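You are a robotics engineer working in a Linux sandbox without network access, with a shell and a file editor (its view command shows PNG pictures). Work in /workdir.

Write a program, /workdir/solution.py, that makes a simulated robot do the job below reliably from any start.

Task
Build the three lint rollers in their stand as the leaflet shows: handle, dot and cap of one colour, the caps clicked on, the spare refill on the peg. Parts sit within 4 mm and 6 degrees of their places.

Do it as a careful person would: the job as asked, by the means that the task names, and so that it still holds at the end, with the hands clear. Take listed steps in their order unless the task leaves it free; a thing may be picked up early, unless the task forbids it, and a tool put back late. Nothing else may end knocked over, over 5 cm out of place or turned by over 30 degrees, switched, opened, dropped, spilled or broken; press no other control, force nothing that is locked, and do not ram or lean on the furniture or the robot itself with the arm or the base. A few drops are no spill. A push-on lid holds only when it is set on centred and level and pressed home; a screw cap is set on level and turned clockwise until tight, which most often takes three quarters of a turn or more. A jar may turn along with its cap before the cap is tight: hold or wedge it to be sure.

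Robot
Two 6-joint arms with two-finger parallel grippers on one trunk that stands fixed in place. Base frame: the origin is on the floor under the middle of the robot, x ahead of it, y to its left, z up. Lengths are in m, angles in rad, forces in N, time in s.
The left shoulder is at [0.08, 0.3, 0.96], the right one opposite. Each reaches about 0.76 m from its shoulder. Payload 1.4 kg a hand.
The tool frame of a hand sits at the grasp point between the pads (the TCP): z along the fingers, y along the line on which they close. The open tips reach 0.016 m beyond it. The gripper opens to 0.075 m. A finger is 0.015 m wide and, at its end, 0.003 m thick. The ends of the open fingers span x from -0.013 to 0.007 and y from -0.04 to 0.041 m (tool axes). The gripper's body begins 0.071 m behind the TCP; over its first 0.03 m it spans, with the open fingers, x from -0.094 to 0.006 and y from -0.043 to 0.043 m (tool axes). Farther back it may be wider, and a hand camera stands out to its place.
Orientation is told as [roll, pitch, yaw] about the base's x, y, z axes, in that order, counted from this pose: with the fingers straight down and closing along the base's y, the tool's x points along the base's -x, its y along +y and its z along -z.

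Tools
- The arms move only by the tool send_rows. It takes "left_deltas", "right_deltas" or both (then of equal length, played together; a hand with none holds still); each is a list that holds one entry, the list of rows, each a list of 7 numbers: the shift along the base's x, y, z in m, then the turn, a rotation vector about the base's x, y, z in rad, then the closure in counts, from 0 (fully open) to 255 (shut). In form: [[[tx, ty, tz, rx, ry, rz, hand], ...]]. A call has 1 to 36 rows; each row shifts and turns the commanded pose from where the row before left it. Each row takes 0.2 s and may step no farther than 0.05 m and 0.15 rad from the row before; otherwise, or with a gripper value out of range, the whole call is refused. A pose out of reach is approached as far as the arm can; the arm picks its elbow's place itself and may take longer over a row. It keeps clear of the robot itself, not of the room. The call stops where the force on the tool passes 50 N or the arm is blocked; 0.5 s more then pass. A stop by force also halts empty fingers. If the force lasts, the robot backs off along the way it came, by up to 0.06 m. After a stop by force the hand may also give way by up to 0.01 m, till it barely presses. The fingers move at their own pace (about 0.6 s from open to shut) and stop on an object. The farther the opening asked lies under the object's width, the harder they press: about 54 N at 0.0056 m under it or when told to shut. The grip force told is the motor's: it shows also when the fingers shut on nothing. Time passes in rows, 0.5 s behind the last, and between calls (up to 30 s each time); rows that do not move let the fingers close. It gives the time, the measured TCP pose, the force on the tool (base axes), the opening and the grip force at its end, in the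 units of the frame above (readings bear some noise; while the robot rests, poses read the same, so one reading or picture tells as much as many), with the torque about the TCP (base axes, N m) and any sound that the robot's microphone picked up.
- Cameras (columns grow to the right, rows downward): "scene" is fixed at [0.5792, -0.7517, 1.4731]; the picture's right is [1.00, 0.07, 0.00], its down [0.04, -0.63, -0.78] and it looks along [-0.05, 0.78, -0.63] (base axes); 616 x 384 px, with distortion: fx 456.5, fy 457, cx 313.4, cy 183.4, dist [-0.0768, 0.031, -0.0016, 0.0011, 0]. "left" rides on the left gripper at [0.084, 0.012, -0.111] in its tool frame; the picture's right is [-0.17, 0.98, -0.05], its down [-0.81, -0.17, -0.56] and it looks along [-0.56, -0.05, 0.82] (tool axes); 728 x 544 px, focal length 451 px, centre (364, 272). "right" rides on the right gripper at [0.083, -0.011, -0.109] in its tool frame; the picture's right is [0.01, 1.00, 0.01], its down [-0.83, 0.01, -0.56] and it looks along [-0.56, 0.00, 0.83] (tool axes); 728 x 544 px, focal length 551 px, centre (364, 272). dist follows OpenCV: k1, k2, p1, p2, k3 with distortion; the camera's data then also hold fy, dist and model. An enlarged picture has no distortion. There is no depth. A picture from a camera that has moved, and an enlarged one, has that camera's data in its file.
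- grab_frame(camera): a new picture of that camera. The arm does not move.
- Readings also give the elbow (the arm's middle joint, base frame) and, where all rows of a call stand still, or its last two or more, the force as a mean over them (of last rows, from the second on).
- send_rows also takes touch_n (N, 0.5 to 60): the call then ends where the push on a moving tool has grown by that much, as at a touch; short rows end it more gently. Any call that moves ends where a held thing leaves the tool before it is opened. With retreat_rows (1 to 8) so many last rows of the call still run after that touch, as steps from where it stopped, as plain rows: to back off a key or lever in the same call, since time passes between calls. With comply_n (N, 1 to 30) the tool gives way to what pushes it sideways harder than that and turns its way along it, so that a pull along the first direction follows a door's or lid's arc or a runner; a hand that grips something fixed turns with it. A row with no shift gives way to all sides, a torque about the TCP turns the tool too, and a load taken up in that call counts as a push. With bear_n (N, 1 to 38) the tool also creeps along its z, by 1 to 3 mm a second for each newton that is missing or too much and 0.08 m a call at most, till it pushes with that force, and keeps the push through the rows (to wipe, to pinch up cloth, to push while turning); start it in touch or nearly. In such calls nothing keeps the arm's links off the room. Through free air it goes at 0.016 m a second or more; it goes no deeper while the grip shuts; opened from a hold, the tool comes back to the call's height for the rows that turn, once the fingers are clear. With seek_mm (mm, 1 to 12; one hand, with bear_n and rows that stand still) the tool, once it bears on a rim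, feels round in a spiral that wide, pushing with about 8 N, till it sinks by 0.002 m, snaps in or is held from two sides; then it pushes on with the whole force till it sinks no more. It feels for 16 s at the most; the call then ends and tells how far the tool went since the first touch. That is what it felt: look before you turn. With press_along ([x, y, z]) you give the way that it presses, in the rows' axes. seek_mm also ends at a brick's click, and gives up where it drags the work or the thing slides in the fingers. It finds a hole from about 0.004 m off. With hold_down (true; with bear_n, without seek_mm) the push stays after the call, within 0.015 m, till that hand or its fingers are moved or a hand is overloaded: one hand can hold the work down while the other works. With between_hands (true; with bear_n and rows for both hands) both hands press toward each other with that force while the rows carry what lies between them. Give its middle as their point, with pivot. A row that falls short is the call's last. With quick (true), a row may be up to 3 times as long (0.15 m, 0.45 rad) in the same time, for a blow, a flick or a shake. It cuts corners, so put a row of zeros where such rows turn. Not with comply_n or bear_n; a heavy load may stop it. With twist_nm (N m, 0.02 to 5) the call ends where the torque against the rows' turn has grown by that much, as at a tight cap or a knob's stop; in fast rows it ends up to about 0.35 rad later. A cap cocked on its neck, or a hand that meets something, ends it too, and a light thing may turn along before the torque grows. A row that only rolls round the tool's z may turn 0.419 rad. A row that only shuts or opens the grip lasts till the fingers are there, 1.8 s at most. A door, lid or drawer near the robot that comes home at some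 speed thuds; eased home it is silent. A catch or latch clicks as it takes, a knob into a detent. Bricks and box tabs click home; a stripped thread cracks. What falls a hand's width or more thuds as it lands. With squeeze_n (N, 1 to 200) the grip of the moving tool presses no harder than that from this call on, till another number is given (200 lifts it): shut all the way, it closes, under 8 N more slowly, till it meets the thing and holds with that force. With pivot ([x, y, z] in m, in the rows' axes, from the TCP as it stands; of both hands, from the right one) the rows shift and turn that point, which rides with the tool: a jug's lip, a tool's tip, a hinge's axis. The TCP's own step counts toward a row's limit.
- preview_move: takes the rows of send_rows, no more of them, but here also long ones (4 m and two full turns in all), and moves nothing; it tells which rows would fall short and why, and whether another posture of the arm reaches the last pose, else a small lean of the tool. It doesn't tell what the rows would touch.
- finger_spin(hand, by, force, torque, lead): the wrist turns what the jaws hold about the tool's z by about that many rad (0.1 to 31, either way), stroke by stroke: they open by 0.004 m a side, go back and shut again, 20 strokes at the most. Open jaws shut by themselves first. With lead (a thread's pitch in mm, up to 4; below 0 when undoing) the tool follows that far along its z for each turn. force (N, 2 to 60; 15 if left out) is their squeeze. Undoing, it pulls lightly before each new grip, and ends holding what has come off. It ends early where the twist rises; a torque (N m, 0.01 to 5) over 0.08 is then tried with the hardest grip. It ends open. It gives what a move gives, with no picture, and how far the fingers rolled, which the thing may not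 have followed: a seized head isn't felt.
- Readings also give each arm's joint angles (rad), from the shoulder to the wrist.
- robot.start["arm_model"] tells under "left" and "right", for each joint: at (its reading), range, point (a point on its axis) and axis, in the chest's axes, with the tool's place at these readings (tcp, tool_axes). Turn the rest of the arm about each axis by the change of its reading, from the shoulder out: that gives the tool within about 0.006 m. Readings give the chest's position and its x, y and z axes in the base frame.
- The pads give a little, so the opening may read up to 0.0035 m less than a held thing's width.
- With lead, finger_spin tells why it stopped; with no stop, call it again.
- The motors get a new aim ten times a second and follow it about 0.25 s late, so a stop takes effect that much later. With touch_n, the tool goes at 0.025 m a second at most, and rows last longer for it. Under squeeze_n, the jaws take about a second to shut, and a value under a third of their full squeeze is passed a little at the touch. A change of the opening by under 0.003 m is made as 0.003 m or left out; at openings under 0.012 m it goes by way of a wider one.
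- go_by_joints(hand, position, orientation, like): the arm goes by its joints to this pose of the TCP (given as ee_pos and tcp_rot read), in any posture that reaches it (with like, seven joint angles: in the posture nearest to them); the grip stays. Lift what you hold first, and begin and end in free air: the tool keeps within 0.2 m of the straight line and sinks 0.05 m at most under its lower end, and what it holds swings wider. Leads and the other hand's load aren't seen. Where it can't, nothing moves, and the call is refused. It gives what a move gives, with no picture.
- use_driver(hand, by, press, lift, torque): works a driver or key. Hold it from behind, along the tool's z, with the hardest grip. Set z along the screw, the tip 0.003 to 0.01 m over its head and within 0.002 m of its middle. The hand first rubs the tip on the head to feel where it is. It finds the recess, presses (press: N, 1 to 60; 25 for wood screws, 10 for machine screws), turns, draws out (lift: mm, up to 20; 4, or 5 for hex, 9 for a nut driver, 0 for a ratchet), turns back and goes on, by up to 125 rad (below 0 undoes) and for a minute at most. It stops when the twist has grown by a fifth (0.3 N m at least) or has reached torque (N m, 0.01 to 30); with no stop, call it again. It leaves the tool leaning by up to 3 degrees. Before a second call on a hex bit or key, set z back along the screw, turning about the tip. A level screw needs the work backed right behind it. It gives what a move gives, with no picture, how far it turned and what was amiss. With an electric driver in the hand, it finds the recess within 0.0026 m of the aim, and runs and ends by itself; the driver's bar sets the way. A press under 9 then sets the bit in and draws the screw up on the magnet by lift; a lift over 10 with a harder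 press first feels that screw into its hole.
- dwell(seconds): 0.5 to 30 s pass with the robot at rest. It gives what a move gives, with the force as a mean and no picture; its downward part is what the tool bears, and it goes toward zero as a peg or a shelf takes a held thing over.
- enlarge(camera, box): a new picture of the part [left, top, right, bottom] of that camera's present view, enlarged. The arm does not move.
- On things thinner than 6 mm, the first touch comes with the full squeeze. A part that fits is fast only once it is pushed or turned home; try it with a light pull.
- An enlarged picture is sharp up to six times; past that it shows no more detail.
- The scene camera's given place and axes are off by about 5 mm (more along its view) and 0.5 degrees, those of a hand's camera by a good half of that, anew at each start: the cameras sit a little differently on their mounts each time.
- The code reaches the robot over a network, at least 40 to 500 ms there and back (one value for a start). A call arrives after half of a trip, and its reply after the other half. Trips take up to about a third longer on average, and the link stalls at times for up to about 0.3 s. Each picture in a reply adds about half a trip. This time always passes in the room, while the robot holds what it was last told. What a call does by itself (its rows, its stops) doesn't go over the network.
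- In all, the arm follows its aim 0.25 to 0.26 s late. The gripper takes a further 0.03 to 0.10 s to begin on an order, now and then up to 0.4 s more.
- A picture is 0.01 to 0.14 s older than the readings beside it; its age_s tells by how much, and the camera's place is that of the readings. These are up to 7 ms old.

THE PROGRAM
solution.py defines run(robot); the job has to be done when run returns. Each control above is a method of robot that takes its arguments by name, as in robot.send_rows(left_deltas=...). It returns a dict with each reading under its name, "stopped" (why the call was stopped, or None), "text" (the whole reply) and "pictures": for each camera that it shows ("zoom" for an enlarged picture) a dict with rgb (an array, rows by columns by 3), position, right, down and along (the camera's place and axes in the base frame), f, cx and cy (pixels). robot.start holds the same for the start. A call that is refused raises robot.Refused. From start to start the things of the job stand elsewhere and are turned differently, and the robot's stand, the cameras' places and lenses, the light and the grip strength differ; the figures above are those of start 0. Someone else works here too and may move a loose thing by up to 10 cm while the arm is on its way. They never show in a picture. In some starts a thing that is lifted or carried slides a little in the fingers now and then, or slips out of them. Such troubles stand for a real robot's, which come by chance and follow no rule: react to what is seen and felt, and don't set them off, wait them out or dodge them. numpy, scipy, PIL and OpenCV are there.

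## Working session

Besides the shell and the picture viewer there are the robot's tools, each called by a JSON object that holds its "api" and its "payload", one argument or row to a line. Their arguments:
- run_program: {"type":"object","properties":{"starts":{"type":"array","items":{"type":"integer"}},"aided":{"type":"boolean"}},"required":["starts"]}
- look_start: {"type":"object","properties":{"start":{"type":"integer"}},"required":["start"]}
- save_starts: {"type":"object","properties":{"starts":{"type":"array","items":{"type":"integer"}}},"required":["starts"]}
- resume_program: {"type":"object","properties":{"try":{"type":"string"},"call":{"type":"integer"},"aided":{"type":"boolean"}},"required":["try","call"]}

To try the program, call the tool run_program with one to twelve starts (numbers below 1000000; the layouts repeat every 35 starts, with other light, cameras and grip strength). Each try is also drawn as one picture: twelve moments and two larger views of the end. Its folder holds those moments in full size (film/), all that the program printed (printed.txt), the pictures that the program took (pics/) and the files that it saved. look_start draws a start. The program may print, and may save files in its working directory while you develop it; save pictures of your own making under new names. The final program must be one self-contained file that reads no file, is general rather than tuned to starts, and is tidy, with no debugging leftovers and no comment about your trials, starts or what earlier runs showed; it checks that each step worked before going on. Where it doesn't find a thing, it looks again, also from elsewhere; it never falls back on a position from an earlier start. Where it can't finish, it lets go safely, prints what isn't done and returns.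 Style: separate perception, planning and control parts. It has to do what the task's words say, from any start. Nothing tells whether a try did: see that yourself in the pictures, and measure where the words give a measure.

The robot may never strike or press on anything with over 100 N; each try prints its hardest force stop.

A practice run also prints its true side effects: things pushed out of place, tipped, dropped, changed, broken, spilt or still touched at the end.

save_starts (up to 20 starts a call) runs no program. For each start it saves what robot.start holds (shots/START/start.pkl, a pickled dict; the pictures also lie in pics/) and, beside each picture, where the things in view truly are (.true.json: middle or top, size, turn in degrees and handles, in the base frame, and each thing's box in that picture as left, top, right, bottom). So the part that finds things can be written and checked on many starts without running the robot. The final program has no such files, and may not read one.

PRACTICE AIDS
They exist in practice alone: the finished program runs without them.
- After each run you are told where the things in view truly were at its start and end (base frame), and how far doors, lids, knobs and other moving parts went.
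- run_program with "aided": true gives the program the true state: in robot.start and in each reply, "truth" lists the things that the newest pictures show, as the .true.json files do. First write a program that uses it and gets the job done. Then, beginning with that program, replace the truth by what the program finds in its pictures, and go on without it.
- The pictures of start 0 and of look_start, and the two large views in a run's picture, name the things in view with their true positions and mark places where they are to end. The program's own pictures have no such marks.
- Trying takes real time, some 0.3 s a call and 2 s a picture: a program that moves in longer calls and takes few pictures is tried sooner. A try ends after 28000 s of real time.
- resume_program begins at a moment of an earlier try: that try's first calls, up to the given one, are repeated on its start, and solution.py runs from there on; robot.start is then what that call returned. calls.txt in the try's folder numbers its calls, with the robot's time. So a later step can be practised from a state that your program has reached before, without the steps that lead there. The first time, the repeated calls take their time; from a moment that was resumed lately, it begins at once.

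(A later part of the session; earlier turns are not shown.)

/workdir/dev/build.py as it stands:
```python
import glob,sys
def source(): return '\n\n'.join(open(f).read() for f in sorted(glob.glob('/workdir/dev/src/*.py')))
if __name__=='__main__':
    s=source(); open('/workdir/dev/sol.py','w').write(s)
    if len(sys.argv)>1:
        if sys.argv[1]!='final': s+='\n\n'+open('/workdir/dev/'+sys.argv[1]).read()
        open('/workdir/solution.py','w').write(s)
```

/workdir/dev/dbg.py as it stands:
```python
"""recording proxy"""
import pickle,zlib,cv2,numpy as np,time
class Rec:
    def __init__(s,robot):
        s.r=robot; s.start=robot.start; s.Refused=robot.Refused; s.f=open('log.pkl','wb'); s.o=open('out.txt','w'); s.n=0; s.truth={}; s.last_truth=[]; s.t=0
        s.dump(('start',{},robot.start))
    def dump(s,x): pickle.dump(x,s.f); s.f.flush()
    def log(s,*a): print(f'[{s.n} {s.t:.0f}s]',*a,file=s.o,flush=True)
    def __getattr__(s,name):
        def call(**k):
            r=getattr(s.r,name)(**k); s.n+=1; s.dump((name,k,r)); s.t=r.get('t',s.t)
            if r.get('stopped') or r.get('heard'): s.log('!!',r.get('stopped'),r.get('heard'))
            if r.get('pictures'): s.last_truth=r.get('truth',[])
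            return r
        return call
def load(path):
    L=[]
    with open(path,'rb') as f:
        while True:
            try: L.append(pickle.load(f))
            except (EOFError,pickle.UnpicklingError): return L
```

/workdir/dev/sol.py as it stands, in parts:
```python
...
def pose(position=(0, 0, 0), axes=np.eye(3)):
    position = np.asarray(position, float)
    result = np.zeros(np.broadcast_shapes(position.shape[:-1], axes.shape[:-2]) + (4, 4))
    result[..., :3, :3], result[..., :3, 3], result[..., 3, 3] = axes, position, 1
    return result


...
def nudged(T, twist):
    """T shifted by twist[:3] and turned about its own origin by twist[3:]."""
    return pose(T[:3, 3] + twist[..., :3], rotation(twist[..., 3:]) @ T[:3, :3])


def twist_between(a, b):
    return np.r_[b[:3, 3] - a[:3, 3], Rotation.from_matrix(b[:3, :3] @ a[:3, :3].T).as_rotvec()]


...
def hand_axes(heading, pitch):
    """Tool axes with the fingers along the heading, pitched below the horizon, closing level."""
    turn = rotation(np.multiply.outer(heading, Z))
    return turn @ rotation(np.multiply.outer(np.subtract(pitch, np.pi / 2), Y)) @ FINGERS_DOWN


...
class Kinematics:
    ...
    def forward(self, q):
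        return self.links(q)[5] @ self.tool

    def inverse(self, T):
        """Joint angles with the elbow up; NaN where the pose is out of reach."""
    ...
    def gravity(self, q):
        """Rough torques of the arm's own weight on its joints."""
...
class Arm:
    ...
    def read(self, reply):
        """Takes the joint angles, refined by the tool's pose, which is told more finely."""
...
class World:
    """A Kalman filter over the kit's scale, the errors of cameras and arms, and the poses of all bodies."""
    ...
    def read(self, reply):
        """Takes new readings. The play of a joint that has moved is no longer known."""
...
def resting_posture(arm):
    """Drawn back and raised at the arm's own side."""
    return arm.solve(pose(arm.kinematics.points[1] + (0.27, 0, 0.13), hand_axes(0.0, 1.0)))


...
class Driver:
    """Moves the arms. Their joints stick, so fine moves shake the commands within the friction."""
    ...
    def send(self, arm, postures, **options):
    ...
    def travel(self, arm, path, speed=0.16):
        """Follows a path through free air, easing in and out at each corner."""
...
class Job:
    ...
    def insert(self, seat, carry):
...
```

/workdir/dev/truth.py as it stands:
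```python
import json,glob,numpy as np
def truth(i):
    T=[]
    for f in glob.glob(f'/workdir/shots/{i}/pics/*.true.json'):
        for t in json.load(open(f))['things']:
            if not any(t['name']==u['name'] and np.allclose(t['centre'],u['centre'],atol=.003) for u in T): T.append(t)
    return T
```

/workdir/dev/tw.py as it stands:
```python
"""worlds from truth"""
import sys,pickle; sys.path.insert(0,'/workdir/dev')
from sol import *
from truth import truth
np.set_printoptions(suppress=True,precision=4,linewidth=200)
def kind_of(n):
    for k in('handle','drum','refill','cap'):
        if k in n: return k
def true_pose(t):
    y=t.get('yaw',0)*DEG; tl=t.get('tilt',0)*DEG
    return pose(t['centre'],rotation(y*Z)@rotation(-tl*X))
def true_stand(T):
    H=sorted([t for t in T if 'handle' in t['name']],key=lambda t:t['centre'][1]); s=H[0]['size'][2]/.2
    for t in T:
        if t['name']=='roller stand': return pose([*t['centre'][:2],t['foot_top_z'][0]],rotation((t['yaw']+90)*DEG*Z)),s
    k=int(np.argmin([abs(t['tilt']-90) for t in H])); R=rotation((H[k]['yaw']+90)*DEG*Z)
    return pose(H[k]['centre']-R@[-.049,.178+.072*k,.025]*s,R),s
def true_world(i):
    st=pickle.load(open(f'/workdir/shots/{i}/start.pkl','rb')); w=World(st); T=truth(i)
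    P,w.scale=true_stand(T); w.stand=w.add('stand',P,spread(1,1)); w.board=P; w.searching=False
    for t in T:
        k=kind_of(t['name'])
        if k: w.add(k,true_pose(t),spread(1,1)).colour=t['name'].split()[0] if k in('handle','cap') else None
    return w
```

```bash
cd /workdir; awk -F'[][ ]' '($2>=607 && $2<=628) || ($2>=711 && $2<=738)' runs/012_start0/out.txt | cut -c1-170; cat runs/012_start0/printed.txt | tail; ls runs/012_start0 runs/012_start0/film; ls runs/012_start0/pics | wc -l; head -30 runs/012_start0/calls.txt | cut -c1-200
```

```text
[607 1792s]    pic right r1 r3 r4 d7 c13 MOVED r1:4.4mm,0.3d
[607 1792s]     offset [ 0.  -0.   0.1]
[607 1792s]     offset [ 0.  -0.   0.1]
[607 1792s] DONE the left cap [ 0.  -0.   0.1]
[607 1792s] FILL the middle cap
[607 1792s]   plan c12 left cost 2.4 take 0.7 put 1.6 pitch 48 h 14 rel 0.0 GOAL
[609 1801s]     travel right 1 [1.5 1.2 4.1]
[611 1810s]     travel left 2 [ 0.9  1.8 -1.5]
[612 1810s]    pic scene s0 r4 d7 h10 c11 c12
[613 1810s]    pic left s0 r2 d6 h8 c11 c12 MOVED d6:0.9mm,2.1d h8:2.5mm,2.0d
[613 1810s]   grasp 
[614 1815s]     slide [-2.8  0.2 -1. ] F [0.1, 0.7, 0.0]
[615 1815s]    pic left s0 r2 d6 h8 c11 c12
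[617 1822s]     settle [ 0.3 -1.   0.7]
[618 1826s]     slide [ 0.5 -1.5  0.3] F [-1.3, 0.2, -0.3]
[620 1833s]     settle [ 0.7 -0.4 -0.1]
[621 1835s]     close 0.0 41.7
[623 1840s]     slide [ 1.2 -0.5 -4. ] F [2.7, -1.2, -0.6]
[623 1840s] PRINT the middle cap: the fingers missed the cap
[623 1840s]   plan c12 left cost 2.3 take 0.8 put 1.5 pitch 50 h 14 rel 0.0 GOAL
[625 1845s]     travel left 1 [-0.3  1.8 -2.2]
[626 1845s]    pic scene s0 r4 d7 h10 c11 MISS c12 [0.14]
[627 1845s]    pic left s0 r2 r3 d6 h8 c11 MISS c12 [0.04] MOVED r3:3.6mm,0.2d
[627 1845s]   is_there c12
[628 1851s]     travel left 1 [ 0.8 -2.9 -0.2]
[711 2077s]    pic right r1 r4 d7 c13 c14 MOVED c14:2.9mm,0.6d
[711 2077s]     offset [-0.5  0.4 -2.8]
[711 2077s]     offset [-0.5  0.4 -2.8]
[711 2077s] DONE the middle cap [-0.5  0.4 -2.8]
[711 2077s] FILL the right cap
[711 2077s]   plan c11 right cost 1.9 take 0.6 put 1.3 pitch 44 h 14 rel 0.0 GOAL
[713 2086s]     travel left 1 [0.2 0.5 0.2]
[714 2093s]     travel right 2 [ 2.6 -2.4  0.8]
[715 2093s]    pic scene s0 r1 r3 r4 d7 h10 c11 c14
[716 2093s]    pic right s0 h8 c11 MOVED h8:3.1mm,1.5d
[716 2093s]   grasp 
[717 2097s]     slide [-2.9  0.8 -2.5] F [0.9, 0.9, 0.1]
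[718 2097s]    pic right s0 c11
[720 2105s]     settle [ 0.   0.6 -1.7]
[721 2109s]     slide [-2.7 -0.2 -2.4] F [-2.9, -4.4, -0.1]
[725 2123s]     settle [-1.3 -0.7 -2.3]
[726 2124s]     close 0.0241 53.9
[727 2128s]     slide [-1.6 -2.2 -9.1] F [-0.5, 1.5, -1.0]
[728 2128s]    pic right s0 MISS c11 [0.36]
[729 2128s]    pic right s0 MISS c11 [0.33]
[729 2128s]   plan NONE
[729 2128s] PRINT the right cap: no way was found to bring its part there
[729 2128s] FAILED the right cap None
[729 2128s] FILL the spare refill
[729 2128s]   plan r2 right cost 0.0 take 0.0 put 0.0 pitch 36 h 33 rel 0.002 GOAL
[732 2142s]     travel right 3 [-2.3 -0.6 -2.7]
[733 2142s]    pic scene s0 r2 MISS c11 [0.39]
[734 2142s]    pic right  MISS c11 [0.33]
[734 2142s]   grasp 
[735 2147s]     slide [ 1.3 -0.2  2.3] F [2.7, -0.1, 0.9]
[736 2147s]    pic right r2 MISS c11 [0.31]
[737 2151s]     settle [-0.1 -0.1 -0.6]
[738 2155s]     slide [1.1 0.2 0.4] F [-1.0, 0.4, 0.9]
runs/012_start0:
calls.txt
film
film.png
log.pkl
out.txt
ov
pics
printed.txt
solution.py

runs/012_start0/film:
00_0s.png
01_65s.png
02_126s.png
03_231s.png
04_371s.png
05_574s.png
06_797s.png
07_1035s.png
08_1283s.png
09_1587s.png
10_1955s.png
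11_2312s.png
526
1 4.7 s send_rows
2 10.3 s send_rows
3 10.6 s grab_frame
4 14.4 s send_rows
5 14.7 s grab_frame
6 19.9 s send_rows
7 20.2 s grab_frame
8 26.1 s send_rows
9 26.5 s grab_frame
10 34.8 s send_rows
11 35.1 s grab_frame
12 41.6 s send_rows
13 42.0 s grab_frame
14 48.9 s send_rows
15 49.2 s grab_frame
16 57.5 s send_rows
17 57.8 s grab_frame
18 65.2 s send_rows
19 71.1 s send_rows
20 71.4 s grab_frame
21 77.3 s send_rows
22 77.7 s grab_frame
23 85.0 s send_rows
24 85.2 s grab_frame
25 93.6 s send_rows
26 95.5 s send_rows
27 95.7 s grab_frame
28 102.8 s send_rows
29 103.1 s grab_frame
30 109.8 s send_rows
```

```bash
cd /workdir; cat dev/mont.py; ls runs/012_start0/ov | tr '\n' ' ' | tail -c 700
```

```text
import sys
from PIL import Image
def mont(files,out,cols,scale=1.0):
    ims=[Image.open(f).convert('RGB') if isinstance(f,str) else Image.fromarray(f) for f in files]
    if scale!=1: ims=[i.resize((int(i.size[0]*scale),int(i.size[1]*scale)),Image.LANCZOS) for i in ims]
    w=max(i.size[0] for i in ims);h=max(i.size[1] for i in ims)
    rows=(len(ims)+cols-1)//cols
    o=Image.new('RGB',(w*cols,h*rows))
    for k,i in enumerate(ims):o.paste(i,((k%cols)*w,(k//cols)*h))
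    o.save(out)
if __name__=='__main__':
    mont(sys.argv[4:],sys.argv[1],int(sys.argv[2]),float(sys.argv[3]))
38.jpg 0549.jpg 0552.jpg 0553.jpg 0555.jpg 0560.jpg 0561.jpg 0566.jpg 0570.jpg 0571.jpg 0573.jpg 0583.jpg 0586.jpg 0587.jpg 0589.jpg 0594.jpg 0595.jpg 0600.jpg 0601.jpg 0607.jpg 0612.jpg 0613.jpg 0615.jpg 0626.jpg 0627.jpg 0629.jpg 0631.jpg 0633.jpg 0636.jpg 0638.jpg 0640.jpg 0642.jpg 0646.jpg 0647.jpg 0649.jpg 0659.jpg 0662.jpg 0663.jpg 0665.jpg 0670.jpg 0671.jpg 0675.jpg 0676.jpg 0678.jpg 0683.jpg 0684.jpg 0689.jpg 0690.jpg 0695.jpg 0696.jpg 0701.jpg 0702.jpg 0711.jpg 0715.jpg 0716.jpg 0718.jpg 0728.jpg 0729.jpg 0733.jpg 0734.jpg 0736.jpg 0744.jpg 0747.jpg 0749.jpg 0751.jpg 0753.jpg 0756.jpg 0757.jpg 0759.jpg 0764.jpg 0765.jpg 0769.jpg 0770.jpg 0775.jpg 0776.jpg 0781.jpg 0782.jpg 0787.jpg 
```

```bash
cd /workdir; python3 dev/mont.py /tmp/m.png 2 0.9 runs/012_start0/ov/{0615,0627,0718,0728}.jpg; ls runs/012_start0/pics | sed -n '1,30p' | tr '\n' ' '; ls -l --time-style=full-iso runs/012_start0/ov | sed -n '2,12p;100,112p' | awk '{print $7,$9}'
```

```text
000_left.json 000_left.png 000_right.json 000_right.png 000_scene.json 000_scene.png 004_left.json 004_left.png 006_left.json 006_left.png 009_left.json 009_left.png 012_left.json 012_left.png 015_left.json 015_left.png 018_left.json 018_left.png 021_left.json 021_left.png 024_left.json 024_left.png 029_right.json 029_right.png 032_right.json 032_right.png 035_right.json 035_right.png 039_right.json 039_right.png 04:33:17.362756369 0003.jpg
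04:33:21.944807386 0005.jpg
04:33:27.839688883 0007.jpg
04:33:34.510741477 0009.jpg
04:33:42.530574349 0011.jpg
04:33:49.028682172 0013.jpg
04:33:55.471695238 0015.jpg
04:34:03.655690192 0017.jpg
04:34:16.188958323 0020.jpg
04:34:22.416680702 0022.jpg
04:34:29.199691126 0024.jpg
04:52:16.940159585 0275.jpg
04:52:21.337880113 0277.jpg
04:52:49.994279875 0288.jpg
04:53:09.802282355 0291.jpg
04:53:11.397719669 0292.jpg
04:53:17.073214061 0294.jpg
04:53:39.071733153 0299.jpg
04:53:40.667733211 0300.jpg
04:54:14.571734450 0305.jpg
04:54:26.873395461 0309.jpg
04:54:27.973453855 0310.jpg
04:54:32.046547302 0312.jpg
04:55:06.279736340 0323.jpg
```

View /tmp/m.png

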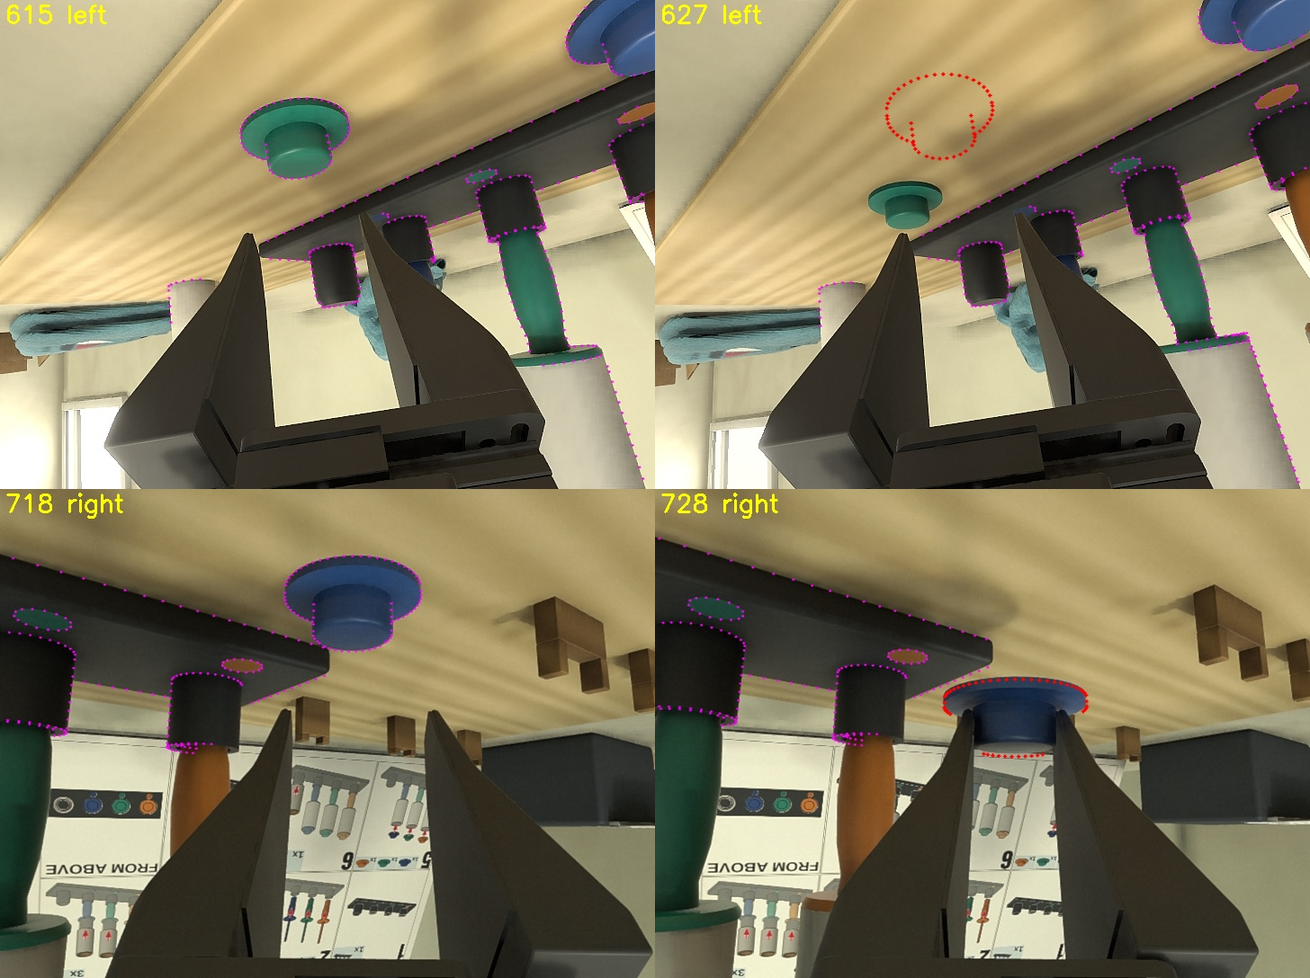

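```bash
cd /workdir; for d in runs/011_* runs/010_* runs/012_*; do echo $d $(stat -c '%w | %y' $d/log.pkl | sed 's/\.[0-9]* +0000//g') $(tail -1 $d/calls.txt); done; nproc; free -g; python3 - <<'E'
import sys; sys.path.insert(0,'dev')
import dbg,collections
L=dbg.load('runs/012_start6/log.pkl')
c=collections.Counter(n for n,k,r in L); print(c)
rows=sum(len((k.get('left_deltas') or k.get('right_deltas'))[0]) for n,k,r in L if n=='send_rows'); print(rows)
n,k,r=L[70]; print(n,r.keys()); print(r['text'])
print(sum(bool(r.get('pictures')) for n,k,r in L if n=='send_rows'))
E
```

```text
runs/011_start10 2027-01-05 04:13:23 | 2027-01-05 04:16:06 61 180.0 s enlarge
runs/011_start13 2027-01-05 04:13:24 | 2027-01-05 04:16:18 61 195.5 s enlarge
runs/011_start15 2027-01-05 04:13:23 | 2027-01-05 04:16:27 62 206.1 s enlarge
runs/011_start18 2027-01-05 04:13:47 | 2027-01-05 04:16:40 62 198.0 s enlarge
runs/011_start3 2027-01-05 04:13:53 | 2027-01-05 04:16:37 61 177.0 s enlarge
runs/011_start6 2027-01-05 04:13:16 | 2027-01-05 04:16:04 63 189.8 s enlarge
runs/010_start0 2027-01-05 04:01:07 | 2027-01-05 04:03:58 60 193.3 s enlarge
runs/010_start17 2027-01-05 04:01:14 | 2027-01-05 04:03:54 62 178.3 s enlarge
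runs/010_start2 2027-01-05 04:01:15 | 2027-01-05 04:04:09 60 195.0 s enlarge
runs/010_start9 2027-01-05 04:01:31 | 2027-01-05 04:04:34 61 188.2 s enlarge
runs/012_start0 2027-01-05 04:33:07 | 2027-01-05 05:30:07 789 2311.8 s send_rows
runs/012_start6 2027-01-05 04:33:01 | 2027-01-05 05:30:55 777 2141.0 s send_rows
2
               total        used        free      shared  buff/cache   available
Mem:               3           0           3           0           0           3
Swap:              0           0           0
Counter({'send_rows': 518, 'grab_frame': 226, 'enlarge': 33, 'start': 1})
7900
send_rows dict_keys(['stopped', 'text', 't', 'left_ee_pos', 'left_tcp_rot', 'left_ft_force', 'left_moment', 'left_gripper_width', 'left_grasp_force', 'left_joint angles', 'left_elbow', 'right_ee_pos', 'right_tcp_rot', 'right_ft_force', 'right_moment', 'right_gripper_width', 'right_grasp_force', 'right_joint angles', 'right_elbow', "left joints allow a turn about the tool's z of", 'chest position', 'chest axes', 'truth', 'pictures'])
t: 226.6
left_ee_pos: [0.5093, 0.2555, 0.8095]
left_tcp_rot: [-0.007, 0.024, -0.03]
left_ft_force: [-2.4, 0.2, -1.8]
left_moment: [0.01, 0.01, -0.02]
left_gripper_width: 0.0231
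left_grasp_force: 0.0
left_joint angles: [0.089, 1.073, 0.0, 0.885, 1.208, 1.562, 0.059]
left_elbow: [0.3111, 0.2768, 1.0862]
right_ee_pos: [0.3541, -0.3081, 1.0888]
right_tcp_rot: [0.017, -0.569, -0.051]
right_ft_force: [0.2, 0.6, -1.5]
right_moment: [0.03, 0.02, -0.02]
right_gripper_width: 0.075
right_grasp_force: 0.0
right_joint angles: [-0.035, -0.195, 0.0, 1.616, 1.152, 1.562, 0.014]
right_elbow: [0.0291, -0.2991, 1.2191]
left joints allow a turn about the tool's z of: [2.094, -1.92]
chest position: [0.0002, 0.0001, 0.9599]
chest axes: [[1.0, 0.0, 0.0], [0.0, 1.0, 0.0], [0.0, 0.0, 1.0]]
0
```

```bash
cd /workdir; awk -F'[][ ]' '($2>=378 && $2<=470)' runs/012_start6/out.txt | cut -c1-120
```

```text
[378 1086s]    pic left r3
[378 1086s]   plan r3 left cost 0.1 take None put 0.1 pitch 17 h 34 rel 0.002 GOAL
[379 1093s]     travel left 2 [ -2.1   0.9 -10.2]
[379 1093s]   start_into 
[380 1099s]     travel right 1 [ 2.1 -0.6  1.1]
[381 1099s]    pic right r1 r3 d5 d7
[382 1099s]    pic left r3
[383 1102s]     slide [-0.1 -0.3  1.5] F [-1.2, 0.7, 0.6]
[384 1102s]    pic scene s0 r3 d5 d7 h8 h9 c11 MOVED r3:2.5mm,2.2d
[388 1117s]     settle [-0.4 -1.6  0.3]
[389 1117s]    pic left r3 MOVED r3:2.2mm,2.3d
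[390 1117s]    pic right r1 r3 d5 d7
[390 1117s]     offset [  0.2  -0.8 106.7]
[391 1123s]     slide [ 2.2 -1.5 14.1] F [-1.8, 1.7, -0.5]
[391 1123s]     offset [ 5.5 -2.9 98.5]
[392 1126s]     slide [-1.4  0.3 -1.3] F [-0.5, 0.5, -0.8]
[393 1131s]     travel right 1 [-0.9  0.2 -1.8]
[394 1131s]    pic right s0 r1 r3 d5 d7 h8 h9 h10 MOVED h8:0.8mm,2.4d
[395 1131s]    pic left r3
[396 1135s]     slide [-0.2 -0.5  3.2] F [2.9, -0.8, 0.0]
[397 1135s]    pic scene s0 r3 d7 h8 h10 c11 MOVED r3:1.7mm,5.6d h10:2.3mm,2.2d
[401 1149s]     settle [ 0.2  1.  -0.4]
[402 1149s]    pic left r3 MOVED r3:1.4mm,4.8d
[403 1149s]    pic right s0 r1 r3 d5 d7 h8 h9 h10 MOVED d7:2.9mm,1.8d
[403 1149s]     offset [  4.    4.7 106.2]
[407 1165s]     settle [1.  0.7 2.4]
[408 1165s]    pic left r3
[409 1165s]    pic right s0 r1 r3 d5 d7 h8 h9 h10
[409 1165s]     offset [  1.4   0.4 107.6]
[413 1180s]     settle [-0.5  0.8 -1.1]
[414 1180s]    pic left r3
[415 1180s]    pic right s0 r1 r3 d5 d7 h8 h9 h10
[415 1180s]     offset [ -1.    0.4 103.9]
[419 1196s]     settle [1.6 0.2 2.2]
[420 1196s]    pic left r3
[421 1196s]    pic right s0 r1 r3 d5 d7 h8 h9 h10
[421 1196s]     offset [  2.   -0.2 107.2]
[422 1201s]     slide [ 2.3 -0.6 13.5] F [-1.9, 1.1, 0.0]
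[422 1201s]     offset [ 4.6 -2.1 97.9]
[423 1204s]     slide [ 0.2 -0.7  2.1] F [-3.0, 2.2, -1.8]
[427 1219s]     settle [1.3 2.6 1.5]
[428 1219s]    pic left r3
[429 1219s]    pic right s0 r1 r3 d5 d6 d7 h8 h9 h10
[429 1219s]     offset [  2.3   2.1 106. ]
[433 1234s]     settle [1.3 0.4 0.5]
[434 1234s]    pic left r3
[435 1234s]    pic right s0 r1 r3 d5 d7 h8 h9 h10
[435 1234s]     offset [  2.6  -0.3 105.6]
[439 1250s]     settle [ 1.4 -2.3 -0.8]
[440 1250s]    pic left r3
[441 1250s]    pic right s0 r1 r3 d5 d7 h8 h9 h10
[441 1250s]     offset [  3.2  -0.8 104.5]
[445 1265s]     settle [-2.1 -1.9 -1.6]
[446 1265s]    pic left r3
[447 1265s]    pic right s0 r1 r3 d5 d7 h8 h9 h10
[447 1265s]     offset [ -0.1  -1.3 103.7]
[448 1270s]     slide [ 1.2 -1.8 13.9] F [1.4, -0.2, 2.3]
[448 1270s]     offset [ 5.6 -3.6 98.3]
[449 1274s]     slide [-0.9 -0.  -3. ] F [3.3, -3.0, -0.9]
[453 1288s]     settle [-1.2 -1.   1.7]
[454 1288s]    pic left r3
[455 1288s]    pic right s0 r1 r3 d5 d7 h8 h9 h10
[455 1288s]     offset [ -2.8  -0.3 106.2]
[459 1304s]     settle [ 1.  -0.2  1.7]
[460 1304s]    pic left r3
[461 1304s]    pic right s0 r1 r3 d5 d7 h8 h9 h10
[461 1304s]     offset [ -0.4  -0.6 107. ]
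[465 1320s]     settle [1.6 0.6 4. ]
[466 1320s]    pic left r3
[467 1320s]    pic right s0 r1 r3 d5 d7 h8 h9 h10
[467 1320s]     offset [  0.3  -0.4 108.8]
```

```bash
cd /workdir
cat > dev/s1.py <<'E'
from tw import *
import dbg
np.set_printoptions(precision=1,suppress=True,linewidth=200)
def track(path):
    L=dbg.load(path); w=World(L[0][2]); C={s:a.kinematics.forward(a.joints) for s,a in w.arms.items()}; out=[]
    for n,(name,k,r) in enumerate(L):
        if name!='send_rows': continue
        s='left' if 'left_deltas' in k else 'right'; a=w.arms[s]; rows=np.array(k[s+'_deltas'][0])
        for x in rows: C[s]=nudged(C[s],x[:6])
        q0=a.joints; w.read(r); qc=a.kinematics.inverse(C[s])
        out.append((n,s,len(rows),qc,a.joints,q0,a.kinematics.gravity(a.joints),r))
    return out
if __name__=='__main__':
    for n,s,m,qc,q,q0,g,r in track(sys.argv[1]+'/log.pkl'):
        if int(sys.argv[2])<=n<=int(sys.argv[3]): print(n,s,m,'qc-q',(qc-q)*1e3,'moved',(q-q0)*1e3,'g',g[1:4], round(r['t'],1))
E
export OMP_NUM_THREADS=1 OPENBLAS_NUM_THREADS=1; cd dev; python3 s1.py ../runs/012_start6 379 468 | grep left; python3 s1.py ../runs/012_start6 346 364
```

```text
379 left 33 qc-q [  5.7  17.6 -37.5   2.7   0.2  -1.4] moved [-181.6 -707.4  648.3   86.3  444.6  157.8] g [9.2 6.9 1.8] 1093.2
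383 left 10 qc-q [  4.8  19.3 -35.1   0.1   2.   -1.2] moved [  1.8  10.6   2.5 -26.4   7.5   6.3] g [9.3 6.9 1.8] 1102.5
385 left 14 qc-q [  6.   16.5 -33.6   3.9   3.   -0.7] moved [-18.6  21.1 -55.3  72.3 -27.9  25.1] g [9.4 6.9 1.8] 1106.5
386 left 14 qc-q [  3.3  15.8 -31.2   3.3   1.9  -0.6] moved [ 4.5 -1.  -0.2  2.3  1.5 -0.2] g [9.4 6.9 1.8] 1110.2
387 left 14 qc-q [  6.1  14.7 -35.1  -2.3   1.8  -2.4] moved [-4.5  0.1  6.3  5.7 -0.4  1.8] g [9.4 6.9 1.8] 1113.7
388 left 14 qc-q [  2.6  16.1 -38.2   7.8   2.4  -1.8] moved [  4.8  -2.2   0.8 -14.   -0.8  -1.8] g [9.4 6.9 1.8] 1117.1
391 left 19 qc-q [  4.6  26.2 -27.1  23.6  -4.1  -0.2] moved [  15.4   -4.6   97.9 -159.6   40.   -18.6] g [9.3 6.8 1.8] 1122.9
392 left 13 qc-q [  5.1  20.1 -45.    4.7   5.2  -1.6] moved [ -2.1 -10.9 -52.5 106.1  -9.7   1. ] g [9.3 6.9 1.8] 1126.2
396 left 10 qc-q [  5.6  20.5 -36.5   4.6   4.   -2.8] moved [-27.9   8.5 -36.   31.5 -33.8  28.2] g [9.4 6.9 1.8] 1134.6
398 left 14 qc-q [  5.5  16.9 -36.8   1.9   1.3  -3. ] moved [  14.6   -1.6   67.2 -113.6   42.6  -64.7] g [9.3 6.8 1.8] 1138.6
399 left 14 qc-q [  4.3  16.7 -36.4   7.    3.8  -3.7] moved [ 1.6 -0.7 -1.6 -5.5 -3.2  1.1] g [9.3 6.8 1.8] 1142.1
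400 left 14 qc-q [  4.9  15.8 -39.3   7.3   5.6  -2.5] moved [-1.4  0.3  2.9  3.3 -0.2 -1.7] g [9.3 6.8 1.8] 1145.8
401 left 14 qc-q [  5.9  15.9 -37.4   3.1   2.7  -2.3] moved [-0.8 -0.8 -4.   5.4  4.6  0.6] g [9.3 6.8 1.8] 1149.3
404 left 14 qc-q [  2.9  16.3 -36.4   5.8  -3.1  -1. ] moved [-15.5  10.5 -61.2 101.6 -38.1  68.7] g [9.4 6.9 1.8] 1153.8
405 left 14 qc-q [  5.1  19.2 -40.3  -1.6  -1.   -4.4] moved [-4.7 -3.   5.4  8.1 -7.6  3.5] g [9.4 6.9 1.8] 1157.8
406 left 14 qc-q [  4.6  18.9 -37.5   5.9   0.9  -2.6] moved [  1.2   2.5  -5.3 -12.4  -2.3  -4.3] g [9.4 6.9 1.8] 1161.4
407 left 14 qc-q [  6.1  19.1 -32.7   2.6  -2.6  -4. ] moved [-1.6  0.1 -3.4  6.9  4.8  2. ] g [9.4 6.9 1.8] 1164.9
410 left 14 qc-q [  5.3  21.1 -39.4   2.9   1.3  -2.9] moved [ 9.6  3.   1.7  8.4 23.1  8.5] g [9.4 6.9 1.8] 1169.5
411 left 14 qc-q [  2.7  19.9 -43.4   5.2   0.2  -2.4] moved [ 2.5  2.7  0.3 -2.5  3.1  0.4] g [9.5 6.9 1.8] 1173.0
412 left 14 qc-q [  2.   20.1 -38.9  10.3  -0.9  -3.6] moved [-1.1 -0.4 -8.4 -3.5  1.   1.7] g [9.5 6.9 1.8] 1177.0
413 left 14 qc-q [  2.   20.4 -41.    4.4  -4.5  -4.3] moved [-1.2 -0.6  4.2  9.9  2.8  0.2] g [9.4 6.9 1.8] 1180.5
416 left 14 qc-q [  0.4  20.9 -43.3   5.6  -0.6  -5.1] moved [ 2.7  0.5  0.2 -2.9  2.2  3.2] g [9.5 6.9 1.8] 1184.9
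417 left 14 qc-q [  4.4  23.  -44.1   6.4   2.5  -2.6] moved [-5.  -1.6 -1.1 -0.9 -1.2 -3.3] g [9.4 6.9 1.8] 1188.5
418 left 14 qc-q [  6.6  23.2 -49.5   5.1   1.1  -4.1] moved [0.4 1.3 4.3 1.8 4.1 3. ] g [9.4 6.9 1.8] 1192.1
419 left 14 qc-q [  5.9  21.5 -43.9  11.2  -4.1  -4. ] moved [ 2.9  2.6 -9.8 -6.7  4.9 -0.6] g [9.5 6.9 1.8] 1195.6
422 left 18 qc-q [  4.3  32.7 -36.9  20.2  -5.8  -2.9] moved [  8.6   3.7  56.2 -85.1  19.1   4.8] g [9.5 6.8 1.8] 1200.8
423 left 13 qc-q [  4.3  25.6 -49.8  13.5   0.8  -1.8] moved [ -3.   -6.3 -60.8  93.6 -10.5  -2.5] g [9.5 6.9 1.8] 1204.2
424 left 14 qc-q [  2.5  25.4 -44.8   6.7   0.3  -1.3] moved [-0.1  7.6 -5.7  6.  -0.9  0.6] g [9.5 6.9 1.8] 1207.9
425 left 14 qc-q [ -0.1  26.2 -50.3  12.   -0.7  -3.5] moved [ 1.  -0.4  8.7 -8.4  0.5  3.1] g [9.5 6.9 1.8] 1211.4
426 left 14 qc-q [  2.8  26.7 -53.9   8.5   4.1  -2.1] moved [-5.1  0.3  0.6  6.2 -5.7 -2.8] g [9.5 6.9 1.8] 1215.0
427 left 14 qc-q [  7.6  28.6 -51.2   8.3   3.3  -1.2] moved [-3.5 -1.2 -6.3 -1.4  3.8 -0.3] g [9.5 6.9 1.8] 1218.6
430 left 14 qc-q [  2.2  30.3 -50.3   9.1   2.8  -3.5] moved [11.5  0.9 -3.3  0.1 13.9  6.3] g [9.5 6.9 1.8] 1223.0
431 left 14 qc-q [  5.7  30.8 -54.9   9.4   5.1  -1.8] moved [-5.4  1.1  5.8  0.2 -2.8 -2.8] g [9.5 6.9 1.8] 1226.6
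432 left 14 qc-q [  2.7  27.9 -56.8  13.3   2.4  -0.9] moved [ 4.8  4.  -1.  -3.5  4.1 -0.1] g [9.5 6.9 1.8] 1230.6
433 left 14 qc-q [  5.6  25.7 -50.6  10.4   4.1  -1.5] moved [-4.4  0.5 -8.4  5.7 -3.   1.6] g [9.6 6.9 1.8] 1234.2
436 left 14 qc-q [  4.4  29.3 -48.6   1.3  -1.4  -2.2] moved [ 5.1 -3.6 -1.1 10.4 19.2  4.2] g [9.5 6.9 1.8] 1238.7
437 left 14 qc-q [  0.6  33.8 -58.7   8.9  -2.8  -2.1] moved [  4.1  -2.5  12.6 -13.1  -2.6  -0.4] g [9.5 6.9 1.8] 1242.3
438 left 14 qc-q [  2.6  37.7 -55.6   8.8   1.5   0.2] moved [-4.5 -0.1 -9.5  2.8 -6.4 -2.4] g [9.5 6.9 1.8] 1245.9
439 left 14 qc-q [  0.1  25.3 -42.4   2.5  -0.4  -1.3] moved [  3.2  16.2 -12.7   7.    4.3   3.1] g [9.6 6.9 1.8] 1249.5
442 left 14 qc-q [  5.6  27.7 -56.2   7.6   3.2  -2. ] moved [ -5.   -9.6  24.1 -11.5  -5.2  -0.6] g [9.5 6.8 1.8] 1254.2
443 left 14 qc-q [  6.5  32.4 -52.    2.8   0.7  -0.7] moved [  1.7  -5.1 -11.3   7.4   5.2  -2.2] g [9.5 6.9 1.8] 1257.7
444 left 14 qc-q [  6.4  31.5 -45.3  -2.6   0.6  -1.5] moved [ 1.5  3.8 -5.6  3.  -0.7  1.6] g [9.5 6.9 1.8] 1261.2
445 left 14 qc-q [  2.1  34.1 -56.5   4.9   2.8  -2.3] moved [  4.8  -2.5  16.3 -12.2  -2.6   0.4] g [9.5 6.8 1.8] 1264.7
448 left 18 qc-q [  5.1  46.  -46.3  27.3  -3.7   2.9] moved [   0.9    1.4   57.4 -103.4    6.6   -6. ] g [9.5 6.8 1.8] 1270.1
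449 left 13 qc-q [  6.6  32.5 -58.6   7.    5.1   0.5] moved [ -6.4  -1.4 -60.2 106.7 -11.5   0.9] g [9.5 6.9 1.8] 1273.5
450 left 14 qc-q [  3.9  33.3 -50.5   1.5   2.4  -2.4] moved [ 6.4 -8.9  3.4  1.   9.4  5.6] g [9.5 6.9 1.8] 1277.0
451 left 14 qc-q [  8.9  37.9 -57.2   7.4   5.2   0.2] moved [-6.7 -3.9  9.9 -7.8 -3.7 -4.1] g [9.4 6.9 1.8] 1280.5
452 left 14 qc-q [  7.2  41.3 -57.1   7.2   2.2   1.4] moved [ 4.6  0.2 -4.2  3.8  4.6  0.1] g [9.4 6.9 1.8] 1284.0
453 left 14 qc-q [  4.3  43.3 -55.7   3.6   1.6   1.2] moved [ 2.7  1.4 -2.4  4.6 -1.   1.5] g [9.4 6.9 1.8] 1287.8
456 left 14 qc-q [  1.9  36.9 -60.7   7.4   0.8  -1.5] moved [ -5.1   2.8  16.7 -20.2 -25.7  -7.8] g [9.4 6.8 1.8] 1293.5
457 left 14 qc-q [  4.3  41.8 -62.4   3.6   4.8  -0.3] moved [-5.1 -8.4 -1.3  6.5 -4.3 -3.7] g [9.4 6.9 1.8] 1297.2
458 left 14 qc-q [  4.4  43.  -62.1   9.5   2.7   1.7] moved [ 0.6  1.  -2.7 -7.8  4.7 -1.9] g [9.4 6.9 1.8] 1300.8
459 left 14 qc-q [  3.9  40.1 -54.6   5.1  -1.6  -1. ] moved [ 0.8  4.4 -7.9  8.   3.6  4.2] g [9.4 6.9 1.8] 1304.4
462 left 14 qc-q [  3.5  38.6 -60.7   2.5   2.6   1.7] moved [ -3.5  -3.2  17.9  -6.4 -20.2 -10.1] g [9.4 6.8 1.8] 1308.8
463 left 14 qc-q [  4.4  40.5 -56.3   2.    0.8   0.5] moved [-1.2 -3.1 -7.5 -2.   3.8  2.2] g [9.4 6.9 1.8] 1312.3
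464 left 14 qc-q [  2.9  42.1 -65.3   2.4   2.6   1. ] moved [ 1.9 -0.9 11.3 -1.3 -2.6 -1. ] g [9.4 6.9 1.8] 1315.9
465 left 14 qc-q [  6.1  43.8 -59.3   8.4   3.4   3.3] moved [ -4.   -0.1 -11.8  -6.    0.3  -2.1] g [9.4 6.9 1.8] 1319.5
468 left 14 qc-q [  5.1  46.7 -71.   11.8   0.1   0.6] moved [ 2.5 -1.9 14.9 -1.2  7.3  4.7] g [9.4 6.9 1.8] 1323.9
347 left 33 qc-q [  3.7  11.6 -36.2   1.7  -0.5   0.2] moved [-467.6 -562.1  373.4  186.4  169.7   79.9] g [8.9 6.8 1.7] 996.1
348 right 27 qc-q [ -1.8  -4.6   8.2 -14.9  -7.9  -0.8] moved [ 529.8  532.3  -15.9 -838.2 -363.5 -215.5] g [9.4 6.6 1.5] 1002.3
352 left 10 qc-q [  7.3  15.1 -35.1   1.6   4.2   0.4] moved [ -7.2 -16.3  59.6 -67.2  -9.7   1.7] g [8.8 6.8 1.7] 1006.9
354 left 14 qc-q [  6.9  18.  -32.7   5.2   2.8   0.5] moved [-0.2  7.4 -9.3  2.2  9.7  4.5] g [8.9 6.8 1.7] 1010.8
355 left 14 qc-q [ 11.1   9.7 -23.4   0.7   4.4  -0.1] moved [-3.4 11.4 -7.6  7.  -2.3  0.9] g [9.  6.8 1.7] 1014.3
356 left 14 qc-q [  5.4  12.1 -33.8   4.6  -0.3  -1.2] moved [ 9.4 -7.2 17.4 -6.4  5.7  0.8] g [8.9 6.8 1.7] 1018.1
357 left 14 qc-q [  9.6  13.7 -33.1   5.    5.8  -0.6] moved [-6.3 -1.3 -6.   1.7 -9.3 -1.4] g [8.9 6.8 1.7] 1021.7
360 left 18 qc-q [  7.6  13.8 -29.6   4.5   2.9   0.1] moved [  4.6   5.1  71.6 -80.3  11.6   4.3] g [8.9 6.8 1.7] 1027.3
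361 left 20 qc-q [  7.6  18.8 -33.5   7.2  -0.   -0.7] moved [   2.2   76.8  236.1 -315.5    3.9    1.7] g [9.1 6.4 1.7] 1032.0
362 left 2 qc-q [  7.   18.6 -33.3   7.3   0.3  -1. ] moved [ 0.7  0.2 -0.2 -0.1 -0.3  0.3] g [9.1 6.4 1.7] 1033.3
363 left 19 qc-q [  8.9  13.7 -26.5  11.    2.6   0.3] moved [  -2.7  -90.9 -356.   432.5   -1.9   -1.6] g [8.8 6.9 1.7] 1037.8
```

```bash
cd /workdir; cat > dev/h3.py <<'E'
import sys; sys.path.insert(0,'/workdir/dev')
import dbg
def run(robot):
    r=dbg.Rec(robot); w=World(r.start); d=Driver(r,w); rng=np.random.default_rng(1)
    for side,sg in(('left',1),('right',-1)):
        a=w.arms[side]
        for p,h,pit in(((.55,.15*sg,1.08),-.3*sg,.3),((.66,.15*sg,1.08),-.25*sg,.3),((.45,.15*sg,1.0),-.5*sg,.9)):
            q=a.kinematics.inverse(pose(p,hand_axes(h,pit))); d.travel(a,[q]); r.dump(('mark',{},{})); base=d.aim[a]
            for k in range(9):
                t=base+rng.uniform(-1,1,6)*d.FRICTION*3; s=np.sign(t-d.aim[a])
                d.send(a,np.linspace(d.aim[a],t,4)[1:])
                for j in range(2): d.send(a,np.linspace(d.aim[a],d.aim[a]+s*rng.uniform(0,.005,6),3)[1:])
        d.travel(a,[resting_posture(a)])
E
python3 dev/build.py h3.py
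cat > dev/s2.py <<'E'
from s1 import *
o=track(sys.argv[1]+'/log.pkl'); w=World(dbg.load(sys.argv[1]+'/log.pkl')[0][2])
for n,s,m,qc,q,q0,g,r in o[::6]:
    k=w.arms[s].kinematics
    if s=='left': print(n,m,twist_between(k.forward(q),k.forward(qc))*1e3,q.round(2)*100)
E
export OMP_NUM_THREADS=1 OPENBLAS_NUM_THREADS=1; cd dev; python3 s2.py ../runs/012_start6 2>&1 | head -64
```

```text
11 1 [ 1.6 -1.1  3.2 -2.6 -4.9 -3.9] [  66.   36.  195.   14.  193. -126.]
54 16 [ 0.7 -0.7  0.2 -1.2 -2.2  2.3] [ -3.  26. 167.  95. 131. -46.]
68 12 [ 1.6 -2.8  0.9 -2.8 -5.5 -2.8] [  9. 108.  88. 121. 156.   6.]
75 2 [-0.5 -0.6 -0.8 -3.2  3.8  1.2] [  9. 111.  94. 110. 156.   6.]
85 14 [ 1.3 -1.8 -0.3 -0.6 -2.  -2.9] [  63.   65.  215. -121.  238.    7.]
95 14 [  2.4  -1.6   6.6  -8.4 -13.2   1.2] [  63.   66.  215. -120.  238.    7.]
103 14 [ 2.1 -1.9  5.2 -9.5 -9.6 -0.6] [  63.   66.  215. -121.  238.    6.]
112 36 [  0.7  -0.4  -1.3 -12.3  15.5  10.1] [ 16.  79.  92. 120. 151.   8.]
121 14 [ 3.6 -1.5  2.2 -8.4 -6.3  2.8] [ 19. 101.  99. 109. 144.  16.]
127 2 [ 1.8 -1.   0.7 -9.  -0.8  2.1] [ 20. 106. 104.  99. 144.  17.]
136 16 [ 0.7 -2.5  2.6 -5.3 -1.1 -3.8] [  77.   78.  195. -121.  252.    0.]
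145 14 [ 1.3 -2.6  5.7 -8.5 -7.6 -3.3] [  77.   79.  195. -121.  252.    1.]
155 10 [ 1.2 -4.   6.  -9.  -7.4 -6.4] [  77.   78.  195. -121.  252.    0.]
164 18 [ 1.  -4.1  2.4 -0.2  0.7 -9.4] [  77.   61.  193. -103.  253.    1.]
174 14 [ 3.1 -0.7  2.2 -3.  -3.3 -4.1] [  2. 104.  96. 112. 169. -11.]
180 14 [ 1.3 -2.9  0.8 -2.1  0.2 -0.2] [  1. 109.  99. 103. 169. -13.]
187 15 [ 0.6 -3.5  7.2 -9.8 -9.3 -2.5] [ 82.  65. 186. -97. 231.   3.]
196 14 [ 1.8 -4.6  4.5 -7.5 -3.8 -6.4] [  82.   82.  188. -117.  232.    3.]
206 13 [  1.7  -4.4   8.5 -12.1  -9.4  -3.4] [  82.   82.  188. -116.  232.    3.]
219 14 [ 2.1 -5.5  4.  -8.8 -6.3 -7.7] [  83.   82.  187. -116.  235.    2.]
244 36 [  2.6  -3.2   5.5  -6.2 -19.9 -10.2] [  2. -19. 158. 117. 158.   7.]
336 17 [ 2.8 -5.5 -3.8  5.4  5.1 -2.4] [ 88.  88. 133. -13. 146.   0.]
343 15 [ 3.1 -6.5  3.6 -2.2 -2.3 -9.2] [ 88.  96. 135. -21. 147.   0.]
354 14 [ 4.5 -5.4  4.3 -2.9 -9.2 -4.3] [ 40.  24. 161.  24. 163.   9.]
362 2 [ 5.4 -6.2  3.2 -2.  -7.1 -7.2] [ 41.  32. 192. -15. 164.   9.]
372 15 [ 3.7 -5.  -2.9  5.4  1.1 -2.1] [ 80. 109. 113. -34. 150.   3.]
379 33 [  4.4  -6.8   7.2  -8.6 -14.4  -6. ] [ 61.  27. 170.  -4. 194.  20.]
388 14 [  4.9  -4.5   7.2  -5.7 -12.7  -1.1] [ 60.  30. 166.  -0. 192.  23.]
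399 14 [  4.5  -5.    6.2  -2.7 -11.8  -1.6] [ 60.  29. 173. -14. 196.  17.]
407 14 [ 3.8 -6.9  4.  -3.1 -9.4 -9.9] [ 58.  30. 167.  -3. 192.  24.]
417 14 [  5.9  -6.3   6.4  -5.  -13.2  -2.9] [ 59.  30. 166.  -2. 195.  25.]
425 14 [  7.4  -4.9   6.2  -3.8 -10.5  -1.8] [ 60.  31. 166.  -2. 197.  26.]
433 14 [  6.2  -7.1   7.   -5.6 -13.1  -2.3] [ 59.  32. 164.  -1. 198.  26.]
443 14 [  7.2  -9.1   5.5  -8.6 -14.   -6. ] [ 60.  31. 164.  -1. 199.  27.]
451 14 [  7.5 -10.2   4.1  -5.3 -10.8  -4. ] [ 60.  30. 167.  -2. 199.  26.]
459 14 [ 8.6 -8.7  2.1 -4.8 -7.6 -5.7] [ 60.  30. 166.  -3. 197.  26.]
469 14 [ 10.2 -11.2   3.9  -9.3 -14.5  -4.1] [ 59.  30. 167.  -3. 196.  25.]
477 14 [ 9.6 -9.6  2.7 -6.9 -8.4 -1.6] [ 59.  30. 167.  -4. 197.  25.]
487 14 [  9.3 -12.3   3.9  -5.9 -10.3 -11.9] [ 58.  30. 169.  -6. 194.  24.]
495 14 [ 11.5 -10.8   2.5  -4.7  -8.4  -3.6] [ 59.  30. 169.  -5. 193.  24.]
505 18 [ 12.4 -12.2   2.1  -7.3  -7.9  -5. ] [ 59.  31. 176. -14. 192.  23.]
557 16 [ 10.  -11.2  -0.4  -2.6  -1.8  -6.3] [ 43.  18. 176.  38. 121.  -9.]
619 2 [  9.7 -11.7  -0.1  -1.6  -2.7  -7. ] [ 43.  18. 176.  38. 121.  -9.]
628 2 [ 10.1 -11.4  -3.3  -1.6   6.   -8. ] [ 86.  75. 174.   9. 163.  16.]
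638 14 [ 10.  -11.9  -3.5  -0.2   1.6  -4.7] [ 33.  64.  97.  97. 139. -16.]
646 14 [ 10.1 -11.6  -0.7  -4.2  -4.3  -6. ] [ 35.  65.  98.  96. 143. -16.]
654 2 [ 11.6 -12.5  -4.5   1.5  -5.5  -7.3] [ 36.  63. 105.  89. 143. -15.]
663 10 [  9.7 -12.1  -3.4   2.9   3.5  -8.9] [ 52.  46. 210.   4. 111. -57.]
670 14 [  9.7 -13.4  -2.6  -1.7  -2.   -6.3] [ 52.  57. 211.  -7. 111. -57.]
679 12 [ 10.3 -12.2   2.1  -4.1  -9.3  -1.9] [ 50.  65. 102.  81. 154.   2.]
688 14 [  8.5 -13.1   1.1  -5.1  -7.4  -2.6] [ 50.  64. 102.  80. 153.   0.]
696 14 [  8.3 -12.8  -0.4  -5.7  -6.5  -3.3] [ 50.  64. 102.  80. 153.   1.]
704 2 [ 10.6 -13.6  -0.6  -3.3  -9.4  -2.9] [ 50.  62. 112.  71. 153.   1.]
722 24 [  9.4 -15.1  -1.5  -4.4  -8.   -9.7] [ 33.  30. 156.  56.  99. -32.]
756 17 [  9.7 -13.7  -2.8  -3.3  -3.7  -8.5] [ 44.  36. 184.  34. 114. -31.]
776 26 [  9.1 -13.1  -2.9  -1.6  -4.9  -5.6] [  2. -19. 160. 118. 157.   5.]
```

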